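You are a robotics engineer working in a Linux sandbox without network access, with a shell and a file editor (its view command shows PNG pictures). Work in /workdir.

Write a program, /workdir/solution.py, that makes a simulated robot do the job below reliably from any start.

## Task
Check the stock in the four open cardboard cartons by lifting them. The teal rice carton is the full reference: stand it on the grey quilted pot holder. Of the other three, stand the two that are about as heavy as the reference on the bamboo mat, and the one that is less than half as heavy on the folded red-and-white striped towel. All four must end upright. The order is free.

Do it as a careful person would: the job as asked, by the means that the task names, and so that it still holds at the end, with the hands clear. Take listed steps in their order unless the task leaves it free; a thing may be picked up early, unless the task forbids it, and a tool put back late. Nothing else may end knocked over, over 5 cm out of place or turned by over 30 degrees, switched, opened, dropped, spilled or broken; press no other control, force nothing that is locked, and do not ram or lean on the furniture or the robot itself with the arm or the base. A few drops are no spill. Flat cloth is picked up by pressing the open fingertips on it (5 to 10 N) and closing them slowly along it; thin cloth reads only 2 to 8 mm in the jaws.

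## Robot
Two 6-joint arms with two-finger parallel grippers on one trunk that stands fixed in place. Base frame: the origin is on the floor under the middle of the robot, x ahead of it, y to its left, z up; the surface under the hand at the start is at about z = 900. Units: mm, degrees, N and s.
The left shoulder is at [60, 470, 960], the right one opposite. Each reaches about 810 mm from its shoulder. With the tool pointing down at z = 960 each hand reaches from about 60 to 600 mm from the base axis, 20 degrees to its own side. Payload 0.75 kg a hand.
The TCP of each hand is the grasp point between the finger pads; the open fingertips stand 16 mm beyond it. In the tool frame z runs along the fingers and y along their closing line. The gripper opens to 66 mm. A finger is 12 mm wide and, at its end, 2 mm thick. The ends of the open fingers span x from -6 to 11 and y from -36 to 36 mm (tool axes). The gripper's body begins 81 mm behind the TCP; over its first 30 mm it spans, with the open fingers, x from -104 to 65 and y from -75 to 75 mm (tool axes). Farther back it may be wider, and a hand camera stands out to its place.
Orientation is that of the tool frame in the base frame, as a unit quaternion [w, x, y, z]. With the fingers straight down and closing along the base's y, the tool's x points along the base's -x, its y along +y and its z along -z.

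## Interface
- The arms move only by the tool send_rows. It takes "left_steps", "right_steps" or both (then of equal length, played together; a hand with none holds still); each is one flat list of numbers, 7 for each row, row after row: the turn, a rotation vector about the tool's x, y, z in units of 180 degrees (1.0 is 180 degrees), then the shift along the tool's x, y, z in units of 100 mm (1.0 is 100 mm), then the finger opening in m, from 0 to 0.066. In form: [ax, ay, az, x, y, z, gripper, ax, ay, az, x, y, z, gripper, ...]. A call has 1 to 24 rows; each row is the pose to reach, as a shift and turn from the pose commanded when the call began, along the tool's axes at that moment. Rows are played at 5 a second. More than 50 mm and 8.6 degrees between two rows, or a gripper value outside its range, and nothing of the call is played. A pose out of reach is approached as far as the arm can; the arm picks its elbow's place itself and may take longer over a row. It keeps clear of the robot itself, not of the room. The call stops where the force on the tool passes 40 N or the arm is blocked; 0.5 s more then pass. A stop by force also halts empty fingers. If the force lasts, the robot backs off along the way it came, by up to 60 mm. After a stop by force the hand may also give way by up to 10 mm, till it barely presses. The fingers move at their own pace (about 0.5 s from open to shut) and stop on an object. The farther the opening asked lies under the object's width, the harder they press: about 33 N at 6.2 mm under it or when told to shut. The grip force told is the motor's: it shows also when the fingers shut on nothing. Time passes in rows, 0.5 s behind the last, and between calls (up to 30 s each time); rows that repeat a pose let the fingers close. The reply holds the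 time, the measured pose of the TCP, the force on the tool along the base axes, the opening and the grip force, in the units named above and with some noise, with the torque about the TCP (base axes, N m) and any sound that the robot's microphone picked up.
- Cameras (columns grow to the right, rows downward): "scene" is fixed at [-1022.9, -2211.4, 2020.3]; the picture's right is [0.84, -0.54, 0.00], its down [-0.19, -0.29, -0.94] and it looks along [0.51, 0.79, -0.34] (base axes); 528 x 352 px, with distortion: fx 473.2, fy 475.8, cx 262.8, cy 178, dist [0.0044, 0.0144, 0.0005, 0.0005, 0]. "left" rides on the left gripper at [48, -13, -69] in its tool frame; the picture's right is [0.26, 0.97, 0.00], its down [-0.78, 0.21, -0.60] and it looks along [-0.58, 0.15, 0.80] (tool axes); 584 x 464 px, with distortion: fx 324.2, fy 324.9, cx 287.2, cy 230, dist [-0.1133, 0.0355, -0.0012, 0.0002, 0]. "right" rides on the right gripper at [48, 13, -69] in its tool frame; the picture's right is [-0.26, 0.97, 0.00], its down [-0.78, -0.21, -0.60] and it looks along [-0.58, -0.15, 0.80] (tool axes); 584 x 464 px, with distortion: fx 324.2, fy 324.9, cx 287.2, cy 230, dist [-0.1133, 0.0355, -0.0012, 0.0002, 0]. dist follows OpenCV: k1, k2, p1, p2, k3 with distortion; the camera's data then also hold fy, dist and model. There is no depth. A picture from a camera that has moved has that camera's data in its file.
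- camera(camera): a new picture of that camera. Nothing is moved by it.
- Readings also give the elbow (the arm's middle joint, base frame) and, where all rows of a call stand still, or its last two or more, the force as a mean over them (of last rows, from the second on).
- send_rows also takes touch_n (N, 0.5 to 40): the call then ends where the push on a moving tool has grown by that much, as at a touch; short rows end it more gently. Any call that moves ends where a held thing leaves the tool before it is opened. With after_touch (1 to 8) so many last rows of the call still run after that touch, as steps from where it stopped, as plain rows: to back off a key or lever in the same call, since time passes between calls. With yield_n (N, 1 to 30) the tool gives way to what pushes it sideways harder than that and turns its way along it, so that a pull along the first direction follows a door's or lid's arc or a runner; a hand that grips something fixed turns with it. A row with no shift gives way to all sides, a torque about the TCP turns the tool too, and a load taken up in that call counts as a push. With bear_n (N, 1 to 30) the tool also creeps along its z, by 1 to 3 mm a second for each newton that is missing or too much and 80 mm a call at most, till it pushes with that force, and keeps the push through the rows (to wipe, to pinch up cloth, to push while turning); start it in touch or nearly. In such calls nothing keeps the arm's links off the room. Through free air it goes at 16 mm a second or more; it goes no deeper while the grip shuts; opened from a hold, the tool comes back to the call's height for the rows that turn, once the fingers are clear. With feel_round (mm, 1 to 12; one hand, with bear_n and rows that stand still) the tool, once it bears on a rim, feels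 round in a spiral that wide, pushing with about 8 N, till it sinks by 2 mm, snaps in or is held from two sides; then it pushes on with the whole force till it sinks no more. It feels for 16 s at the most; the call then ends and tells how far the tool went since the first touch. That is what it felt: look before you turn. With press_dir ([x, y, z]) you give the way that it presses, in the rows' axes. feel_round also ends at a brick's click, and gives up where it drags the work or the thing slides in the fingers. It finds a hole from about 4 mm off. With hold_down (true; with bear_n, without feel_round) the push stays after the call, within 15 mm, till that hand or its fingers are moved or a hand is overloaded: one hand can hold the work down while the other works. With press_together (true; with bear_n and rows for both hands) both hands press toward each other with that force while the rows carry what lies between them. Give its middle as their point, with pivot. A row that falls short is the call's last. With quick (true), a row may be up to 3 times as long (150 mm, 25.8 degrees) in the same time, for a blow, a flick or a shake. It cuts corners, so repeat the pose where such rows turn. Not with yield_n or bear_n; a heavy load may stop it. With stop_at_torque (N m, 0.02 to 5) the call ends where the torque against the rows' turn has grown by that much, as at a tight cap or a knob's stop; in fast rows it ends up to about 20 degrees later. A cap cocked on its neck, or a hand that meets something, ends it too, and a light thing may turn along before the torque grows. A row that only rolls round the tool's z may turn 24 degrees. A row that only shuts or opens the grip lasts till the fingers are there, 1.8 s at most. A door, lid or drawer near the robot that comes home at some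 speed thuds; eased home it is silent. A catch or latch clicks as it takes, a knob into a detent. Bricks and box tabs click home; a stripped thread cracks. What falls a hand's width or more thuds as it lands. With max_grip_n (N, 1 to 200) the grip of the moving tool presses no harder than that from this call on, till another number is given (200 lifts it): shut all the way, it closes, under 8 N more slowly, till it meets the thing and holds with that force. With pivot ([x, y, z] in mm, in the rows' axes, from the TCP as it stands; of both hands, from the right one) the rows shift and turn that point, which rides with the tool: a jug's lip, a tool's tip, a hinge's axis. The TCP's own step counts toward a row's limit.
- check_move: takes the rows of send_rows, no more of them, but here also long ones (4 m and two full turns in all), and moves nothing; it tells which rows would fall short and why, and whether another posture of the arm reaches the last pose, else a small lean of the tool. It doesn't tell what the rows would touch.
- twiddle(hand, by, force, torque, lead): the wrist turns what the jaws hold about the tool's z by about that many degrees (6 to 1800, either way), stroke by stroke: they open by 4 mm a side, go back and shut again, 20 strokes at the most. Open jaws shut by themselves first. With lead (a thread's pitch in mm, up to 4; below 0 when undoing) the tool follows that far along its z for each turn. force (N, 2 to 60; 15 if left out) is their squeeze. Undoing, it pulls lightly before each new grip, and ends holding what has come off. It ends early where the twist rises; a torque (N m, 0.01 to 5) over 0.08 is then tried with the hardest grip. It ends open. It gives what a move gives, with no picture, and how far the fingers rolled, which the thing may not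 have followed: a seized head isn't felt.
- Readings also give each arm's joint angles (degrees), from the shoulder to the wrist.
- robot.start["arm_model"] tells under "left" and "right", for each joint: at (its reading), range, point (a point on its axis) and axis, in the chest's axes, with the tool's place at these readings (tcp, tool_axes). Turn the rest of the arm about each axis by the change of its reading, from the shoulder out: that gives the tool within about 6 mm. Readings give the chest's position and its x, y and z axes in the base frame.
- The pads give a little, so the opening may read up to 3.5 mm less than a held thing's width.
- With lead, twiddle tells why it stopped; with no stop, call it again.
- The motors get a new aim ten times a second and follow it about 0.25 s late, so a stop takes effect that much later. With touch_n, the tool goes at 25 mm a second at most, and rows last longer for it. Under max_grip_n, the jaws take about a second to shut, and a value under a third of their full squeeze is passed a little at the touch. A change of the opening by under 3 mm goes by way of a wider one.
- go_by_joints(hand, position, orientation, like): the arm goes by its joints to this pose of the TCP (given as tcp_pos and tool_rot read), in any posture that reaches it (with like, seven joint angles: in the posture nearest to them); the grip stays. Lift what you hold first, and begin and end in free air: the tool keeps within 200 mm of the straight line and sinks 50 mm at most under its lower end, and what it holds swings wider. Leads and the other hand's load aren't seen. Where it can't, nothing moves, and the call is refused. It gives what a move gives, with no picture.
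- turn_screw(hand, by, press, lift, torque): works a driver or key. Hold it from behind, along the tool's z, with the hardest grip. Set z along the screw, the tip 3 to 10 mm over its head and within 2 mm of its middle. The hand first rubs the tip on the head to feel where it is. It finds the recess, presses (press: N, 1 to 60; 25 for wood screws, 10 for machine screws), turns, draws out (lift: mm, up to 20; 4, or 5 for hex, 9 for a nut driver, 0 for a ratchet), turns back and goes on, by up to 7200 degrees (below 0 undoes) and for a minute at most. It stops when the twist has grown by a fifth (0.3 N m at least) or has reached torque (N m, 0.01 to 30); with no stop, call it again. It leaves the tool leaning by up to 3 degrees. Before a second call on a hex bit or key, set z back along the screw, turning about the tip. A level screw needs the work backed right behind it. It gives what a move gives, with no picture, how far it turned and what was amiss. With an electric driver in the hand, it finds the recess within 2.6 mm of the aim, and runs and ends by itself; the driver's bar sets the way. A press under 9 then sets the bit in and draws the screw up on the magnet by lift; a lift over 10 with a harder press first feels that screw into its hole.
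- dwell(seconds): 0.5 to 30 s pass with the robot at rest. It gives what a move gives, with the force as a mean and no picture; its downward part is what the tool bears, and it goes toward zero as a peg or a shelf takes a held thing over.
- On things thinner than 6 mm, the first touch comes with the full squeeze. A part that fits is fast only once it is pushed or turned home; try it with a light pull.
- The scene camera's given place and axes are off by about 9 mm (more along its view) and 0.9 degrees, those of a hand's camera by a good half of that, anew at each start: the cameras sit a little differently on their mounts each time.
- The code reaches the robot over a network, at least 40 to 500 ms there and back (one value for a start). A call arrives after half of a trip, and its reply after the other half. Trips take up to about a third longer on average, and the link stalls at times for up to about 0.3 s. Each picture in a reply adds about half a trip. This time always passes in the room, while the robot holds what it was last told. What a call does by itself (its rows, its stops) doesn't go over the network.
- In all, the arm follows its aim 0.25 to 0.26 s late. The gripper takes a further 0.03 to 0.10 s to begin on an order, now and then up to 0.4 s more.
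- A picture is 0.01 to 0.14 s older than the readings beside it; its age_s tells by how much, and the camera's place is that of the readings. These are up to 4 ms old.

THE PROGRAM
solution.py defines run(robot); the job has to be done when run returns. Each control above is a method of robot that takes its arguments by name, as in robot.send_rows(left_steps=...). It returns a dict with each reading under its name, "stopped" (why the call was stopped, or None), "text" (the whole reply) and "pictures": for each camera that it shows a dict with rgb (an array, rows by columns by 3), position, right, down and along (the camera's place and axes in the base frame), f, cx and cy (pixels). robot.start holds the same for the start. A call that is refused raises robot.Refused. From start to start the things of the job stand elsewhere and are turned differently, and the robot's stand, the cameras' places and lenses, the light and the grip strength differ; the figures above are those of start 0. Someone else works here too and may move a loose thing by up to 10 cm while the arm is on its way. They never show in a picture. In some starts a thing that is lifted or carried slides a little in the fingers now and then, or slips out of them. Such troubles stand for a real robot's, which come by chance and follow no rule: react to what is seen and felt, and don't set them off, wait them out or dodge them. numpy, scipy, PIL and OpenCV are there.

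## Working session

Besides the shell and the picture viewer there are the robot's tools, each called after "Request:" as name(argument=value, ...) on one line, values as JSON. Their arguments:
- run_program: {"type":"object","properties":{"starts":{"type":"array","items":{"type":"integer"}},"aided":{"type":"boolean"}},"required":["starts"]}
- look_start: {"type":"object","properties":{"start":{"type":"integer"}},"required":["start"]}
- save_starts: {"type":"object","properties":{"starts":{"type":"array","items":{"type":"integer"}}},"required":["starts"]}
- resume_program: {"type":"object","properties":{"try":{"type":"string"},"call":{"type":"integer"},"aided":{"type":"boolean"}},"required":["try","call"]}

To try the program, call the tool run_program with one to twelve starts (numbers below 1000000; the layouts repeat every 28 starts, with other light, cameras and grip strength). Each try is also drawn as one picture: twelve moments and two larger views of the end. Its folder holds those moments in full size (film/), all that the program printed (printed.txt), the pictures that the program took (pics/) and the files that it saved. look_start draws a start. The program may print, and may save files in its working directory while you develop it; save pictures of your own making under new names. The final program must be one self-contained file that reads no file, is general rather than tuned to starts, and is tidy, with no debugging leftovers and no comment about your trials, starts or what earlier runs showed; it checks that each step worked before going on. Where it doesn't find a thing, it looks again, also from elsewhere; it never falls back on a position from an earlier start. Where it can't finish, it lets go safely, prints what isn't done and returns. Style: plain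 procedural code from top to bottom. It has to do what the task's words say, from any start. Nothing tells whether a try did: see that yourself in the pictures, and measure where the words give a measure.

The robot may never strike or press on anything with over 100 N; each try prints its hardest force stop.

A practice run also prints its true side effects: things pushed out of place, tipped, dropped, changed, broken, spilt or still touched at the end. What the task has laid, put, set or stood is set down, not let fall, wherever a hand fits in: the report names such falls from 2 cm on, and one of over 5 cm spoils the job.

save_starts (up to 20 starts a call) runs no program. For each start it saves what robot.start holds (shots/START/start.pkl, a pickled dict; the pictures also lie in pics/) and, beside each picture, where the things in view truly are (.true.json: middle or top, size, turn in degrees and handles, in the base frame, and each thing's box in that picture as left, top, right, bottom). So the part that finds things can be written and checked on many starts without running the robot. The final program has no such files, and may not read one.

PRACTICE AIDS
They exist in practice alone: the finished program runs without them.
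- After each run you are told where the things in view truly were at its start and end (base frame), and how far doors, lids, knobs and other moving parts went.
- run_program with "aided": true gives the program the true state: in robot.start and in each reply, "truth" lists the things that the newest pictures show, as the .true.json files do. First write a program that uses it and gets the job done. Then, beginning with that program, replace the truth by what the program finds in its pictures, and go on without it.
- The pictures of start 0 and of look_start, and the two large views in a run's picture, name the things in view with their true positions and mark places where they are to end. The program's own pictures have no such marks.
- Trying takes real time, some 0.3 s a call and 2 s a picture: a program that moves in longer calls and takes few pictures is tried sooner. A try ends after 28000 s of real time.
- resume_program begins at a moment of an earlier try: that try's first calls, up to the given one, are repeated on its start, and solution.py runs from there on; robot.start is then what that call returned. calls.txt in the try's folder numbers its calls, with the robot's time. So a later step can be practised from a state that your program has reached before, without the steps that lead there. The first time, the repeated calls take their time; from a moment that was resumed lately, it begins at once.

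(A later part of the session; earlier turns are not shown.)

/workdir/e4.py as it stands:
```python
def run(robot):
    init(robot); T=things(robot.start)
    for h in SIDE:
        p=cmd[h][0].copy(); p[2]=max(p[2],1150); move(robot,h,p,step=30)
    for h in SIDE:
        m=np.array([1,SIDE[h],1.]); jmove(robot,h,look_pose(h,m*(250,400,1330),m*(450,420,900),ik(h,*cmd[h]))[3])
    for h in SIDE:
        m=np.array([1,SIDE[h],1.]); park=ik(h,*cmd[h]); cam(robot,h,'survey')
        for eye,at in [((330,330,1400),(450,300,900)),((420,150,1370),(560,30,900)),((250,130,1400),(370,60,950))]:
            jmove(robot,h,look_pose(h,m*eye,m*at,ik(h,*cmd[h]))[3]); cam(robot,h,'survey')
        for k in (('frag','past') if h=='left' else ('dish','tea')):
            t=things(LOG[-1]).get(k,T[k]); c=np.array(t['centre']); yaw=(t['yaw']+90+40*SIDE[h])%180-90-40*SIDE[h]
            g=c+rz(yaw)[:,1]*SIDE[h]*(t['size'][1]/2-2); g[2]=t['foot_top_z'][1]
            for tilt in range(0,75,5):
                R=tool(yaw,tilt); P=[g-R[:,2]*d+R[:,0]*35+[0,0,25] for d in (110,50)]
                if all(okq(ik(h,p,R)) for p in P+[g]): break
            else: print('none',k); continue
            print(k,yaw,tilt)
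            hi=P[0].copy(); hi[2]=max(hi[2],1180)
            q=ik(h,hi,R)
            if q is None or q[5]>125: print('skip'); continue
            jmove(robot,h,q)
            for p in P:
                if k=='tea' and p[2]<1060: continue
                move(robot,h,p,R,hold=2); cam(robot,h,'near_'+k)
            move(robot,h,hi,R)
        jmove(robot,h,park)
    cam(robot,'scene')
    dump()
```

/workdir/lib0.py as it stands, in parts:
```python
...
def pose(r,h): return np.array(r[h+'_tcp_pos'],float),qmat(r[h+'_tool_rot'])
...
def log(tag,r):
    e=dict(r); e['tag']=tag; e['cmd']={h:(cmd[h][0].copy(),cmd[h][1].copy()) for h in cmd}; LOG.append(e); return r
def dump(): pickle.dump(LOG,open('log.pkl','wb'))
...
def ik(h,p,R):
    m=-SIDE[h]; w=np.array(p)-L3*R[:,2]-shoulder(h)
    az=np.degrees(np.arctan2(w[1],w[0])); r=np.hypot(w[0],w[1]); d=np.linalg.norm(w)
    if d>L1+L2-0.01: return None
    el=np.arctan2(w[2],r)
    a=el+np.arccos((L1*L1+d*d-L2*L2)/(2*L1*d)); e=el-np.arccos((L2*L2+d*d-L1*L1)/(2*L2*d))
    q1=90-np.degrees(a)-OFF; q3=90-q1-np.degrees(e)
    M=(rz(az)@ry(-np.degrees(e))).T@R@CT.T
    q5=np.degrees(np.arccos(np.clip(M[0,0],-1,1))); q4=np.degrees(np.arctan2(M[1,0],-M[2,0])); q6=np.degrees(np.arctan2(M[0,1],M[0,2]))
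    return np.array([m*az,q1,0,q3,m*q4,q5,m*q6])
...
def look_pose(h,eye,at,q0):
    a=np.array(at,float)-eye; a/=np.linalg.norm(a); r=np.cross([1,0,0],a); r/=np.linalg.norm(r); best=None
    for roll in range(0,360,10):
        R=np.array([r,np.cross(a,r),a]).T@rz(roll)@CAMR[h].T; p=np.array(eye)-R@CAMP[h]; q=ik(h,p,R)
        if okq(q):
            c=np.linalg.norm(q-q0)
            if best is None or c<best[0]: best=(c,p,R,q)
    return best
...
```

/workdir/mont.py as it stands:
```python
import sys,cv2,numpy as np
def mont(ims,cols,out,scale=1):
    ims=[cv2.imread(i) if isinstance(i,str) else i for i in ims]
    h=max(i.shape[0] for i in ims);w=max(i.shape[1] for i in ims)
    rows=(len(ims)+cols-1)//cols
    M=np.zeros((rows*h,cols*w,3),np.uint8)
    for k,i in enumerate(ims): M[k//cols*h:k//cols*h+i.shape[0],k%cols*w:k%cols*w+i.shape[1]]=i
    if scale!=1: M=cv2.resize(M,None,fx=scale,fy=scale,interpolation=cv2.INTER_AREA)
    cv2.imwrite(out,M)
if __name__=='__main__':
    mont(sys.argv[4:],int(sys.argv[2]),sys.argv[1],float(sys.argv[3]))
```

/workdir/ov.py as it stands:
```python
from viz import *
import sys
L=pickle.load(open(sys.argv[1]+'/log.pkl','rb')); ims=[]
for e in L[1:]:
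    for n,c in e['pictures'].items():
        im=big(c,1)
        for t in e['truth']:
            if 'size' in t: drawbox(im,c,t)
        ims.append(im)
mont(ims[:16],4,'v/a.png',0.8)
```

View /workdir/v/a.png

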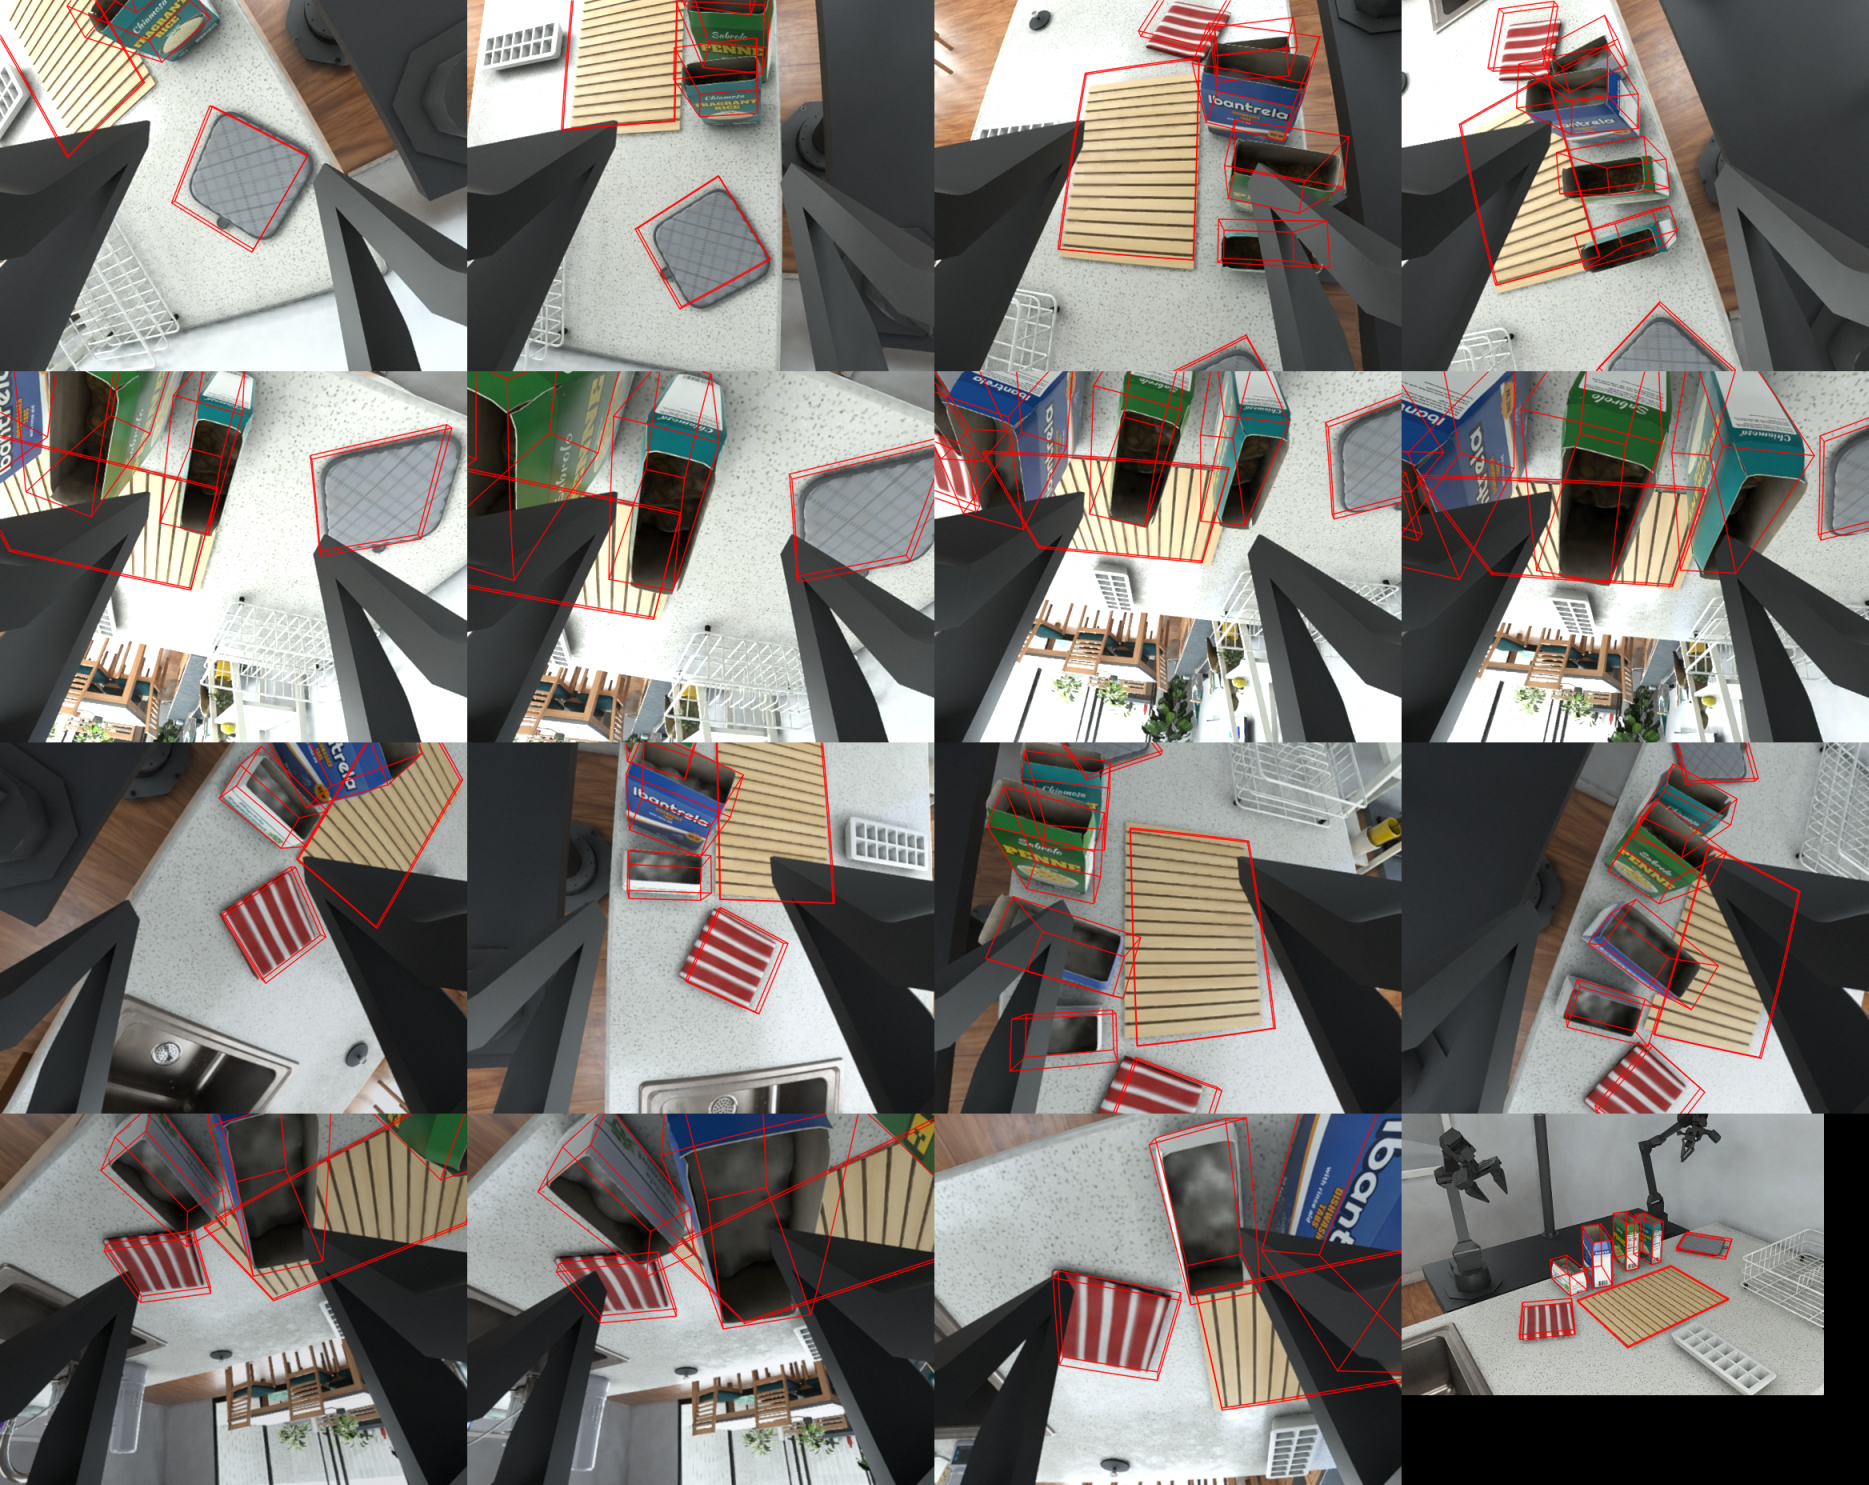

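```bash
cd /workdir; sed -i 's/    if d>L1+L2-0.01: return None/    d=min(d,L1+L2-0.01)/' lib0.py
sed -i 's/p\[2\]=max(p\[2\],1150); move(robot,h,p,step=30)/p[2]=max(p[2],1150); p[1]+=SIDE[h]*25; p[0]-=15; move(robot,h,p,step=30)/; s/((330,330,1400),(450,300,900))/((340,250,1400),(400,220,900))/; s/((250,130,1400),(370,60,950))/((300,100,1380),(380,40,950))/; s/if q is None or q\[5\]>125/if q[3]<14 or q[5]>125/; s/            print(k,yaw,tilt)//' e4.py; cat lib0.py e4.py > solution.py;  python3 -c "
from lib0 import *
np.set_printoptions(suppress=True,precision=0)
q0=np.array([50,10,0,60,0,100,50])
for eye,at in [((340,250,1400),(400,220,900)),((300,100,1380),(380,40,950))]:
    print(eye,at,look_pose('left',eye,at,q0)[1::2])
"
```

```text
(340, 250, 1400) (400, 220, 900) (array([ 350.,  244., 1316.]), array([ 20.,   3.,   0.,  42.,  37., 108., 113.]))
(300, 100, 1380) (380, 40, 950) (array([ 315.,   87., 1297.]), array([ 45.,  13.,   0.,  35.,  28.,  96., 119.]))
```

Request:
run_program(starts=[3,4,5,7,10,14,16,18,20,22,23,26], aided=true)

```text
start 3: the program ran to its end; ended at 73 s after 43 calls; force stops 0; side effects: none; picture: runs/009_start3/film.png
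truly, at the start (base frame, mm): fragrant rice box middle [397.0, 49.0, 985.0], turned -2.0 degrees; pot holder middle [493.0, 274.0, 906.0], turned 146.0 degrees; tea box middle [387.0, -326.0, 939.0], turned 180.0 degrees; folded tea towel middle [601.0, -430.0, 908.0], turned 115.0 degrees; pasta box middle [381.0, -56.0, 995.0], turned 98.0 degrees; bamboo mat middle [662.0, -100.0, 902.0], turned -90.0 degrees; dishwasher tablet box middle [327.0, -180.0, 987.0], turned -178.0 degrees
truly, at the end (base frame, mm): fragrant rice box middle [397.0, 49.0, 985.0], turned -2.0 degrees; pot holder middle [493.0, 274.0, 906.0], turned 146.0 degrees; tea box middle [387.0, -326.0, 939.0], turned 180.0 degrees; folded tea towel middle [601.0, -430.0, 908.0], turned 115.0 degrees; pasta box middle [381.0, -56.0, 995.0], turned 98.0 degrees; bamboo mat middle [662.0, -100.0, 902.0], turned -90.0 degrees; dishwasher tablet box middle [327.0, -180.0, 987.0], turned -178.0 degrees

start 4: the program ran to its end; ended at 57 s after 43 calls; force stops 0; side effects: none; picture: runs/009_start4/film.png
truly, at the start (base frame, mm): fragrant rice box middle [330.0, 211.0, 985.0], turned 0.0 degrees; pot holder middle [506.0, 397.0, 906.0], turned -34.0 degrees; tea box middle [301.0, -137.0, 939.0], turned -150.0 degrees; folded tea towel middle [416.0, -348.0, 908.0], turned -62.0 degrees; pasta box middle [310.0, 83.0, 995.0], turned 160.0 degrees; bamboo mat middle [580.0, 31.0, 902.0], turned -90.0 degrees; dishwasher tablet box middle [351.0, -15.0, 987.0], turned 0.0 degrees
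truly, at the end (base frame, mm): fragrant rice box middle [330.0, 211.0, 985.0], turned 0.0 degrees; pot holder middle [506.0, 397.0, 906.0], turned -34.0 degrees; tea box middle [301.0, -137.0, 939.0], turned -150.0 degrees; folded tea towel middle [416.0, -348.0, 908.0], turned -62.0 degrees; pasta box middle [310.0, 83.0, 995.0], turned 160.0 degrees; bamboo mat middle [580.0, 31.0, 902.0], turned -90.0 degrees; dishwasher tablet box middle [351.0, -15.0, 987.0], turned 0.0 degrees

start 5: the program ran to its end; ended at 56 s after 43 calls; force stops 0; side effects: none; picture: runs/009_start5/film.png
truly, at the start (base frame, mm): fragrant rice box middle [348.0, 122.0, 985.0], turned 170.0 degrees; pot holder middle [351.0, 438.0, 906.0], turned 170.0 degrees; tea box middle [340.0, -174.0, 939.0], turned 177.0 degrees; folded tea towel middle [474.0, -455.0, 908.0], turned -178.0 degrees; pasta box middle [337.0, 31.0, 995.0], turned -173.0 degrees; bamboo mat middle [580.0, -21.0, 902.0], turned -90.0 degrees; dishwasher tablet box middle [330.0, -71.0, 987.0], turned 0.0 degrees
truly, at the end (base frame, mm): fragrant rice box middle [348.0, 122.0, 985.0], turned 170.0 degrees; pot holder middle [351.0, 438.0, 906.0], turned 170.0 degrees; tea box middle [340.0, -174.0, 939.0], turned 177.0 degrees; folded tea towel middle [474.0, -455.0, 908.0], turned -178.0 degrees; pasta box middle [337.0, 31.0, 995.0], turned -173.0 degrees; bamboo mat middle [580.0, -21.0, 902.0], turned -90.0 degrees; dishwasher tablet box middle [330.0, -71.0, 987.0], turned 0.0 degrees

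start 7: the program ran to its end; ended at 64 s after 43 calls; force stops 0; side effects: none; picture: runs/009_start7/film.png
truly, at the start (base frame, mm): fragrant rice box middle [397.0, 101.0, 985.0], turned 130.0 degrees; pot holder middle [486.0, 336.0, 906.0], turned -143.0 degrees; tea box middle [401.0, -235.0, 939.0], turned -1.0 degrees; folded tea towel middle [367.0, -416.0, 908.0], turned -174.0 degrees; pasta box middle [380.0, -16.0, 995.0], turned 0.0 degrees; bamboo mat middle [630.0, -86.0, 902.0], turned -90.0 degrees; dishwasher tablet box middle [347.0, -107.0, 987.0], turned 12.0 degrees
truly, at the end (base frame, mm): fragrant rice box middle [397.0, 101.0, 985.0], turned 130.0 degrees; pot holder middle [486.0, 336.0, 906.0], turned -143.0 degrees; tea box middle [401.0, -235.0, 939.0], turned -1.0 degrees; folded tea towel middle [367.0, -416.0, 908.0], turned -174.0 degrees; pasta box middle [380.0, -16.0, 995.0], turned 0.0 degrees; bamboo mat middle [630.0, -86.0, 902.0], turned -90.0 degrees; dishwasher tablet box middle [347.0, -107.0, 987.0], turned 12.0 degrees

start 10: the program ran to its end; ended at 52 s after 39 calls; force stops 0; side effects: none; picture: runs/009_start10/film.png
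truly, at the start (base frame, mm): fragrant rice box middle [404.0, 251.0, 985.0], turned -2.0 degrees; pot holder middle [431.0, 492.0, 906.0], turned -175.0 degrees; tea box middle [411.0, -80.0, 939.0], turned 0.0 degrees; folded tea towel middle [514.0, -255.0, 908.0], turned -126.0 degrees; pasta box middle [382.0, 155.0, 995.0], turned -14.0 degrees; bamboo mat middle [684.0, 136.0, 902.0], turned 92.0 degrees; dishwasher tablet box middle [392.0, 36.0, 987.0], turned 21.0 degrees; terry cloth middle [352.0, -840.0, 911.0], its own corners [[373.0, -715.0, 886.0], [337.0, -840.0, 904.0], [330.0, -959.0, 904.0], [299.0, -822.0, 910.0]], 44% lying open
truly, at the end (base frame, mm): fragrant rice box middle [404.0, 251.0, 985.0], turned -2.0 degrees; pot holder middle [431.0, 492.0, 906.0], turned -175.0 degrees; tea box middle [411.0, -80.0, 939.0], turned 0.0 degrees; folded tea towel middle [514.0, -255.0, 908.0], turned -126.0 degrees; pasta box middle [382.0, 155.0, 995.0], turned -14.0 degrees; bamboo mat middle [684.0, 136.0, 902.0], turned 92.0 degrees; dishwasher tablet box middle [392.0, 36.0, 987.0], turned 21.0 degrees
skip

start 14: the program ran to its end; ended at 58 s after 43 calls; force stops 0; side effects: none; picture: runs/009_start14/film.png
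truly, at the start (base frame, mm): fragrant rice box middle [342.0, 230.0, 985.0], turned 0.0 degrees; pot holder middle [477.0, 392.0, 906.0], turned 65.0 degrees; tea box middle [342.0, -130.0, 939.0], turned 0.0 degrees; folded tea towel middle [477.0, -300.0, 908.0], turned -107.0 degrees; pasta box middle [367.0, 144.0, 995.0], turned 5.0 degrees; bamboo mat middle [594.0, 31.0, 902.0], turned -90.0 degrees; dishwasher tablet box middle [348.0, -6.0, 987.0], turned -138.0 degrees
truly, at the end (base frame, mm): fragrant rice box middle [342.0, 230.0, 985.0], turned 0.0 degrees; pot holder middle [477.0, 392.0, 906.0], turned 65.0 degrees; tea box middle [342.0, -130.0, 939.0], turned 0.0 degrees; folded tea towel middle [477.0, -300.0, 908.0], turned -107.0 degrees; pasta box middle [366.0, 144.0, 995.0], turned 5.0 degrees; bamboo mat middle [594.0, 31.0, 902.0], turned -90.0 degrees; dishwasher tablet box middle [348.0, -6.0, 987.0], turned -138.0 degrees

start 16: the program ran to its end; ended at 72 s after 43 calls; force stops 0; side effects: none; picture: runs/009_start16/film.png
truly, at the start (base frame, mm): fragrant rice box middle [330.0, 160.0, 985.0], turned 0.0 degrees; pot holder middle [352.0, 339.0, 906.0], turned 15.0 degrees; tea box middle [290.0, -253.0, 939.0], turned 67.0 degrees; folded tea towel middle [343.0, -466.0, 909.0], turned 72.0 degrees; pasta box middle [298.0, 58.0, 995.0], turned 173.0 degrees; bamboo mat middle [580.0, -20.0, 902.0], turned -90.0 degrees; dishwasher tablet box middle [339.0, -52.0, 987.0], turned 18.0 degrees
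truly, at the end (base frame, mm): fragrant rice box middle [330.0, 160.0, 985.0], turned 0.0 degrees; pot holder middle [352.0, 339.0, 906.0], turned 15.0 degrees; tea box middle [290.0, -253.0, 939.0], turned 67.0 degrees; folded tea towel middle [343.0, -466.0, 909.0], turned 72.0 degrees; pasta box middle [298.0, 59.0, 995.0], turned 173.0 degrees; bamboo mat middle [580.0, -20.0, 902.0], turned -90.0 degrees; dishwasher tablet box middle [339.0, -52.0, 987.0], turned 18.0 degrees

start 18: the program ran to its end; ended at 54 s after 33 calls; force stops 0; side effects: none; picture: runs/009_start18/film.png
truly, at the start (base frame, mm): fragrant rice box middle [380.0, 309.0, 985.0], turned 0.0 degrees; pot holder middle [390.0, 532.0, 906.0], turned -53.0 degrees; tea box middle [394.0, -85.0, 939.0], turned -58.0 degrees; folded tea towel middle [503.0, -332.0, 908.0], turned 149.0 degrees; pasta box middle [346.0, 208.0, 995.0], turned -146.0 degrees; bamboo mat middle [630.0, 129.0, 902.0], turned -90.0 degrees; dishwasher tablet box middle [380.0, 79.0, 987.0], turned 0.0 degrees
truly, at the end (base frame, mm): fragrant rice box middle [380.0, 309.0, 985.0], turned 0.0 degrees; pot holder middle [390.0, 532.0, 906.0], turned -53.0 degrees; tea box middle [394.0, -85.0, 939.0], turned -58.0 degrees; folded tea towel middle [503.0, -332.0, 908.0], turned 149.0 degrees; pasta box middle [346.0, 208.0, 995.0], turned -146.0 degrees; bamboo mat middle [630.0, 129.0, 902.0], turned -90.0 degrees; dishwasher tablet box middle [380.0, 79.0, 987.0], turned 0.0 degrees
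skip
skip

start 20: the program ran to its end; ended at 54 s after 43 calls; force stops 0; side effects: none; picture: runs/009_start20/film.png
truly, at the start (base frame, mm): fragrant rice box middle [315.0, 110.0, 985.0], turned 4.0 degrees; pot holder middle [353.0, 332.0, 906.0], turned -47.0 degrees; tea box middle [332.0, -286.0, 939.0], turned -169.0 degrees; folded tea towel middle [487.0, -476.0, 908.0], turned 180.0 degrees; pasta box middle [294.0, -9.0, 995.0], turned 1.0 degrees; bamboo mat middle [580.0, -67.0, 902.0], turned -90.0 degrees; dishwasher tablet box middle [341.0, -185.0, 987.0], turned 176.0 degrees
truly, at the end (base frame, mm): fragrant rice box middle [315.0, 110.0, 985.0], turned 4.0 degrees; pot holder middle [353.0, 332.0, 906.0], turned -47.0 degrees; tea box middle [332.0, -286.0, 939.0], turned -169.0 degrees; folded tea towel middle [487.0, -476.0, 908.0], turned 180.0 degrees; pasta box middle [294.0, -9.0, 995.0], turned 1.0 degrees; bamboo mat middle [580.0, -67.0, 902.0], turned -90.0 degrees; dishwasher tablet box middle [341.0, -185.0, 987.0], turned 176.0 degrees

start 22: the program ran to its end; ended at 34 s after 27 calls; force stops 0; side effects: none; picture: runs/009_start22/film.png
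truly, at the start (base frame, mm): fragrant rice box middle [330.0, 338.0, 985.0], turned 0.0 degrees; pot holder middle [469.0, 512.0, 906.0], turned 177.0 degrees; tea box middle [346.0, -59.0, 939.0], turned 67.0 degrees; folded tea towel middle [428.0, -300.0, 908.0], turned 103.0 degrees; pasta box middle [315.0, 221.0, 995.0], turned 49.0 degrees; bamboo mat middle [585.0, 100.0, 902.0], turned 98.0 degrees; dishwasher tablet box middle [330.0, 108.0, 987.0], turned 0.0 degrees; diverter lever middle [530.0, -810.0, 1141.0], turned to 0.0 degrees (shut 0.0, open 90.0)
truly, at the end (base frame, mm): fragrant rice box middle [330.0, 338.0, 985.0], turned 0.0 degrees; pot holder middle [469.0, 512.0, 906.0], turned 177.0 degrees; tea box middle [346.0, -59.0, 939.0], turned 67.0 degrees; folded tea towel middle [428.0, -300.0, 908.0], turned 103.0 degrees; pasta box middle [315.0, 221.0, 995.0], turned 49.0 degrees; bamboo mat middle [585.0, 100.0, 902.0], turned 98.0 degrees; dishwasher tablet box middle [330.0, 108.0, 987.0], turned 0.0 degrees
truly, parts that move: diverter lever turns from 0 (shut) to 90 (open) degrees: 0 at the start, 0 to 0 on the way, 0 at the end
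none past
skip
skip

start 23: the program ran to its end; ended at 48 s after 33 calls; force stops 0; side effects: none; picture: runs/009_start23/film.png
truly, at the start (base frame, mm): fragrant rice box middle [371.0, 230.0, 985.0], turned -150.0 degrees; pot holder middle [371.0, 476.0, 906.0], turned 93.0 degrees; tea box middle [405.0, -98.0, 939.0], turned -178.0 degrees; folded tea towel middle [425.0, -364.0, 908.0], turned 93.0 degrees; pasta box middle [413.0, 104.0, 995.0], turned -177.0 degrees; bamboo mat middle [630.0, 70.0, 902.0], turned -90.0 degrees; dishwasher tablet box middle [387.0, 7.0, 987.0], turned 170.0 degrees
truly, at the end (base frame, mm): fragrant rice box middle [371.0, 230.0, 985.0], turned -150.0 degrees; pot holder middle [371.0, 476.0, 906.0], turned 93.0 degrees; tea box middle [405.0, -98.0, 939.0], turned -178.0 degrees; folded tea towel middle [425.0, -364.0, 908.0], turned 93.0 degrees; pasta box middle [413.0, 104.0, 995.0], turned -177.0 degrees; bamboo mat middle [630.0, 70.0, 902.0], turned -90.0 degrees; dishwasher tablet box middle [387.0, 7.0, 987.0], turned 170.0 degrees
skip
skip

start 26: the program ran to its end; ended at 37 s after 31 calls; force stops 0; side effects: none; picture: runs/009_start26/film.png
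truly, at the start (base frame, mm): fragrant rice box middle [451.0, -34.0, 985.0], turned -2.0 degrees; pot holder middle [568.0, 219.0, 906.0], turned -172.0 degrees; tea box middle [382.0, -349.0, 939.0], turned 175.0 degrees; folded tea towel middle [406.0, -540.0, 908.0], turned 35.0 degrees; pasta box middle [382.0, -122.0, 995.0], turned -160.0 degrees; bamboo mat middle [670.0, -200.0, 902.0], turned -90.0 degrees; dishwasher tablet box middle [403.0, -227.0, 987.0], turned 174.0 degrees
truly, at the end (base frame, mm): fragrant rice box middle [451.0, -34.0, 985.0], turned -2.0 degrees; pot holder middle [568.0, 219.0, 906.0], turned -172.0 degrees; tea box middle [382.0, -349.0, 939.0], turned 175.0 degrees; folded tea towel middle [406.0, -540.0, 908.0], turned 35.0 degrees; pasta box middle [382.0, -122.0, 995.0], turned -160.0 degrees; bamboo mat middle [670.0, -200.0, 902.0], turned -90.0 degrees; dishwasher tablet box middle [403.0, -227.0, 987.0], turned 174.0 degrees
skip
none past
```

```bash
cd /workdir
cat > ba.py <<'E'
from viz import *
import sys,time
from scipy.optimize import least_squares
np.set_printoptions(suppress=True,precision=1,linewidth=170)
def rays(c,uv):
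    K=np.array([[c['f'],0,c['cx']],[0,c['fy'],c['cy']],[0,0,1]])
    x=cv2.undistortPoints(np.asarray(uv,float).reshape(-1,1,2),K,np.array(c['dist'])).reshape(-1,2)
    return np.c_[x,np.ones(len(x))]
def camR(c): return np.array([c['right'],c['down'],c['along']]).T
def ground(p,R,d,z=900):
    w=d@R.T; return p[:2]+w[:,:2]*((z-p[2])/w[:,2])[:,None]
def feats(c):
    g=cv2.cvtColor(c['rgb'],cv2.COLOR_RGB2GRAY); hsv=cv2.cvtColor(cv2.medianBlur(c['rgb'],7),cv2.COLOR_RGB2HSV)
    m=((hsv[...,1]<45)&(hsv[...,2]>90)).astype(np.uint8); m=cv2.erode(m,np.ones((9,9),np.uint8))
    kp,de=cv2.SIFT_create(2500,contrastThreshold=0.008).detectAndCompute(g,m)
    d=rays(c,[k.pt for k in kp]); ok=(d@camR(c).T)[:,2]<-0.35*np.linalg.norm(d,axis=1)
    d=d[ok]; return d,de[ok],ground(c['position'],camR(c),d)
def match(a,b):
    D=np.linalg.norm(a[2][:,None]-b[2][None],axis=2)<110
    ms=cv2.BFMatcher().knnMatch(a[1],b[1],2,mask=D.astype(np.uint8))
    ij=np.array([(m[0].queryIdx,m[0].trainIdx) for m in ms if len(m)==2 and m[0].distance<0.75*m[1].distance])
    if len(ij)<12: return None
    H,inl=cv2.findHomography(a[2][ij[:,0]],b[2][ij[:,1]],cv2.RANSAC,2.0)
    if H is None or inl.sum()<12: return None
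    return ij[inl[:,0]>0]
def load(run):
    L=pickle.load(open(run+'/log.pkl','rb')); V=[]
    for e in L[1:]:
        for n,c in e['pictures'].items():
            if n!='scene': V.append(dict(c=c,h=n,q=np.array(e[n+'_joint angles']),tag=e['tag'],tool=pose(e,n),truth=e['truth']))
    return V
if __name__=='__main__':
  for run in sys.argv[1:]:
    V=load(run); t=time.time(); F=[feats(v['c']) for v in V]; M=[]; N=np.zeros((len(V),)*2,int)
    for i in range(len(V)):
        for j in range(i):
            ij=match(F[i],F[j])
            if ij is not None: N[i,j]=N[j,i]=len(ij); ij=ij[np.linspace(0,len(ij)-1,min(len(ij),40)).astype(int)]; M.append((i,j,F[i][0][ij[:,0]],F[j][0][ij[:,1]]))
    print(run,time.time()-t); pickle.dump(M,open(run+'/matches.pkl','wb'))
    def cams(x): return [(v['c']['position']+d[:3],Rot.from_rotvec(np.radians(d[3:])).as_matrix()@camR(v['c'])) for v,d in zip(V,x.reshape(-1,6))]
    def res(x):
        C=cams(x); return np.concatenate([(ground(*C[i],a)-ground(*C[j],b)).ravel()/0.7 for i,j,a,b in M]+[(x.reshape(-1,6)/[6,6,1,3,3,3]).ravel()])
    s=least_squares(res,np.zeros(6*len(V)),loss='soft_l1',max_nfev=30); print('rms',np.median(abs(s.fun))*.7)
    for v,d,n in zip(V,s.x.reshape(-1,6),N): print(v['h'][0],v['tag'].ljust(10),str(n.sum()).rjust(5),(n>0).sum(),v['q'],d,'tool',v['tool'][1].T@d[3:])
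E
python3 ba.py runs/008_start2 runs/009_start5 runs/009_start7
```

```text
Traceback (most recent call last):
  File "/workdir/ba.py", line 34, in <module>
    V=load(run); t=time.time(); F=[feats(v['c']) for v in V]; M=[]; N=np.zeros((len(V),)*2,int)
  File "/workdir/ba.py", line 30, in load
    if n!='scene': V.append(dict(c=c,h=n,q=np.array(e[n+'_joint angles']),tag=e['tag'],tool=pose(e,n),truth=e['truth']))
                                                    ~^^^^^^^^^^^^^^^^^^^
KeyError: 'left_joint angles'
```

```bash
cd /workdir; python3 - <<'E'
import pickle
L=pickle.load(open('runs/008_start2/log.pkl','rb'))
for e in L[1:]:
    if e['pictures']: print(e.keys(), e['text']); break
s=open('ba.py').read()
s=s.replace("""    for e in L[1:]:
        for n,c""","""    st={}
    for e in L[1:]:
        st.update(e); e=st
        for n,c""")
open('ba.py','w').write(s)
E
python3 ba.py runs/008_start2 runs/009_start5 runs/009_start7
```

```text
dict_keys(['stopped', 'text', 'taken', 'truth', 'pictures', 'tag', 'cmd']) taken
runs/008_start2 6.229048013687134
rms 0.326345207768927
l survey       592 5 [ -8.3 -17.1   0.   74.5  33.8 119.1  47.9] [ 5.6 -1.9 -2.8 -2.1 -1.4 -0.7] tool [2.2 0.7 1.2]
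l survey       685 8 [  3.1  -5.4   0.   53.   42.6 110.4  97.3] [ 4.6  0.3 -0.7 -2.6 -0.7 -1. ] tool [0.9 2.6 0.7]
l survey       617 8 [ 28.4  19.4   0.   31.7  35.3  87.4 112. ] [ 4.9 -5.1  1.2 -2.   0.7 -0.8] tool [-0.2  2.2 -0.5]
l survey       737 11 [ 45.5   7.9   0.   37.3  28.9 100.6 110.8] [ 2.2 -7.9  0.6 -1.5  0.9 -1. ] tool [-0.1  2.   0.2]
l near_frag    754 8 [ 52.6  13.1   0.   45.1  -8.4 115.2  48.9] [-1.5 -3.  -2.5 -2.4  0.3 -1.5] tool [2.6 0.4 1.1]
l near_frag    802 8 [ 51.7   9.8   0.   64.8  -7.8 100.7  49.5] [-2.6 -6.3 -3.4 -2.1  0.4 -1. ] tool [2.2 0.4 0.7]
l near_past    497 8 [ 64.8  23.6   0.   27.9 -17.5 115.4  43.5] [-9.8  2.2 -9.7 -2.4 -0.9 -2. ] tool [ 2.7 -1.4  1.1]
l near_past    222 3 [ 62.7  18.4   0.   52.1 -15.6  98.5  46.4] [-12.    3.6  -7.9  -3.   -1.   -1.7] tool [ 3.1 -1.7  0.7]
r survey       505 5 [ -8.3 -17.4   0.   74.7  33.7 119.3  47.5] [-2.   7.  -5.1 -0.7 -0.   1.3] tool [ 0.8  0.1 -1.2]
r survey       534 5 [  3.2  -5.4   0.   52.8  42.4 110.3  97.4] [ 2.8  3.2 -6.5 -1.2 -0.2  0.9] tool [ 0.8 -0.7 -1. ]
r survey       324 9 [ 28.5  19.6   0.   31.2  35.1  87.7 112.2] [ 8.4 -0.3 -5.7 -1.3 -0.2  0.4] tool [ 0.6 -1.  -0.7]
r survey       480 11 [ 45.5   7.7   0.   37.9  28.8 100.3 110.9] [ 3.   1.5 -6.2 -0.7 -1.3  0.6] tool [-0.  -0.9 -1.3]
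r near_dish    366 7 [ 63.3  23.4   0.   32.3 -22.9 119.4  69.2] [ 0.8  1.3 -2.5 -1.1  0.5  0.8] tool [ 0.8  0.2 -1.2]
r near_dish    245 3 [ 61.1  17.5   0.   56.2 -20.3 103.4  73. ] [ 0.4  1.7 -2.9 -1.2  0.4  0.9] tool [ 0.9 -0.  -1.3]
r near_tea     532 7 [ 38.    2.6   0.   77.9   0.  101.2  37.9] [-5.3  3.4 -3.8 -0.4  0.3  1.5] tool [ 0.5  0.3 -1.5]
runs/009_start5 4.245131254196167
rms 0.3040098938963496
l survey       311 5 [ -8.6 -17.1   0.   74.2  33.8 119.5  47.7] [  4.3 -27.1 -36.5   0.5  -2.3  -1.4] tool [ 0.6 -1.3  2.4]
l survey       402 7 [ 18.8   3.1   0.   41.4  37.9 109.8 113.7] [ -6.6 -19.6 -40.   -0.6  -3.   -0.9] tool [1.9 0.2 2.5]
l survey       415 10 [ 28.4  18.5   0.   33.   35.2  86.6 111.8] [-23.5 -14.6 -43.1  -0.1  -4.6  -0.9] tool [2.4 0.  4.1]
l survey       617 11 [ 44.3  15.1   0.   33.5  28.1  96.7 118.8] [ -6.2 -10.3 -37.7  -1.   -3.   -1. ] tool [1.8 0.2 2.7]
l near_frag    581 7 [ 53.6  16.8   0.   37.2  -3.8 121.5  41.7] [  1.7  -9.6 -32.5  -0.9  -1.8  -2.4] tool [ 0.8 -1.9  2.4]
l near_frag    518 7 [ 53.4  11.5   0.   60.8  -3.4 105.6  42. ] [  0.8  -8.9 -27.   -0.8  -1.9  -2.8] tool [ 0.6 -2.   2.7]
l near_past    184 4 [ 78.3  30.2   0.   23.3 -34.6 119.1  65.9] [  1.9   3.3 -24.9  -1.   -2.1  -2.9] tool [ 2.5 -2.   1.9]
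l near_past    107 3 [ 74.8  22.8   0.   50.  -30.3 102.5  73. ] [  1.8   2.1 -13.2  -1.5  -1.3  -3.4] tool [ 3.1 -1.2  2.1]
r survey       611 8 [ -8.6 -17.4   0.   74.7  33.9 119.1  47.5] [  4.2  31.9 -33.2   3.4   0.2  -4.3] tool [-3.7  0.4  4. ]
r survey       539 6 [ 19.4   3.    0.   42.   37.6 109.3 113.5] [ -4.4  12.2 -37.3   3.9   2.3  -3.2] tool [-1.4  3.3  4.3]
r survey       560 9 [ 28.6  18.7   0.   33.   34.9  86.7 111.9] [ -6.2   1.5 -32.3   4.4   3.6  -2.8] tool [-1.3  3.   5.4]
r survey       725 9 [ 44.4  14.6   0.   34.3  27.9  95.6 118.5] [  2.9   1.2 -32.6   3.2   3.8  -3. ] tool [-0.8  3.   4.9]
r near_dish    547 8 [ 66.9  16.8   0.   40.3 -15.3 115.9  59.4] [  6.2  11.4 -27.4   3.3   0.7  -3.4] tool [-2.3  0.7  4.1]
r near_dish    386 5 [ 65.2  12.9   0.   61.  -13.9 101.1  61.3] [  6.1  10.3 -17.8   4.    1.1  -4.2] tool [-2.8  1.2  5. ]
r near_tea     653 7 [ 47.7   2.5   0.   78.    0.  100.8  50.8] [  3.7  18.6 -20.7   3.2   0.5  -4.9] tool [-3.2  0.8  4.9]
runs/009_start7 5.928712606430054
rms 0.3103520442406307
l survey       412 6 [ -8.7 -16.8   0.   74.   33.8 119.4  47.5] [ 17.9 -15.8 -22.2   0.5   0.1  -3.2] tool [-1.3  1.1  2.8]
l survey       576 6 [ 19.    2.9   0.   42.1  37.9 109.2 113.2] [  9.6 -16.1 -23.4   0.9  -0.2  -2.9] tool [-1.9 -0.1  2.4]
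l survey       688 8 [ 28.3  19.9   0.   30.   35.1  88.2 112.7] [  2.1 -16.4 -22.9   1.1  -0.2  -2.7] tool [-2.1  0.2  2. ]
l survey       818 9 [ 44.2  15.    0.   33.2  27.9  96.5 118.8] [  3.9  -7.2 -22.2   0.8  -0.5  -2.7] tool [-1.7  0.1  2.3]
l near_frag    747 8 [ 43.9  24.6   0.   25.9   1.5 119.4  -5.1] [ 12.4  -1.3 -16.2  -0.1   0.4  -3.4] tool [1.  0.2 3.3]
l near_frag    635 8 [ 43.9  18.5   0.   52.3   1.3 101.3  -5.4] [ 10.   -2.7 -14.8   0.    0.1  -3.5] tool [0.6 0.1 3.4]
l near_past     25 1 [ 78.4  33.3   0.   28.  -40.8 106.1  61.6] [ 3.7 -0.9  0.3 -2.6  1.7  0.2] tool [ 1.9  1.7 -1.7]
l near_past     25 1 [ 74.1  29.8   0.   45.1 -38.3  93.6  66.6] [-3.7  0.9 -0.4 -3.2  0.4  0.1] tool [ 2.4  0.4 -2.1]
r survey       506 7 [ -8.2 -17.3   0.   74.7  33.7 119.1  47.6] [-15.8  15.1 -24.1  -1.9  -2.4   0.3] tool [ 0.3 -2.6 -1.5]
r survey       768 8 [ 19.3   3.    0.   42.5  37.5 109.1 113.2] [-17.5   9.1 -26.8  -1.2  -3.3  -0.3] tool [-2.2 -1.9 -2. ]
r survey       637 8 [ 28.5  18.7   0.   33.2  34.9  86.8 111.8] [-17.4   3.3 -27.   -1.8  -3.9  -0.9] tool [-2.4 -2.4 -2.9]
r survey       770 12 [ 44.7  15.2   0.   33.9  27.6  96.2 118.9] [ -9.5   3.  -25.6  -0.6  -3.8  -0.3] tool [-2.4 -1.9 -2.3]
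r near_dish    600 7 [ 56.3  13.5   0.   45.8  -7.5 114.8  40.9] [  0.3   3.6 -15.4  -0.6  -1.9   1.4] tool [ 0.8 -1.7 -1.5]
r near_dish    569 9 [ 55.5   8.6   0.   65.3  -7.  100.5  41.4] [  0.2   3.1 -13.3  -0.7  -2.    1.8] tool [ 0.8 -1.8 -1.9]
r near_tea     566 6 [ 33.6   4.1   0.   76.2  -0.1 101.3  34.6] [ -9.6   3.9 -13.8  -0.9  -1.7   1.9] tool [ 0.9 -1.8 -1.9]
```

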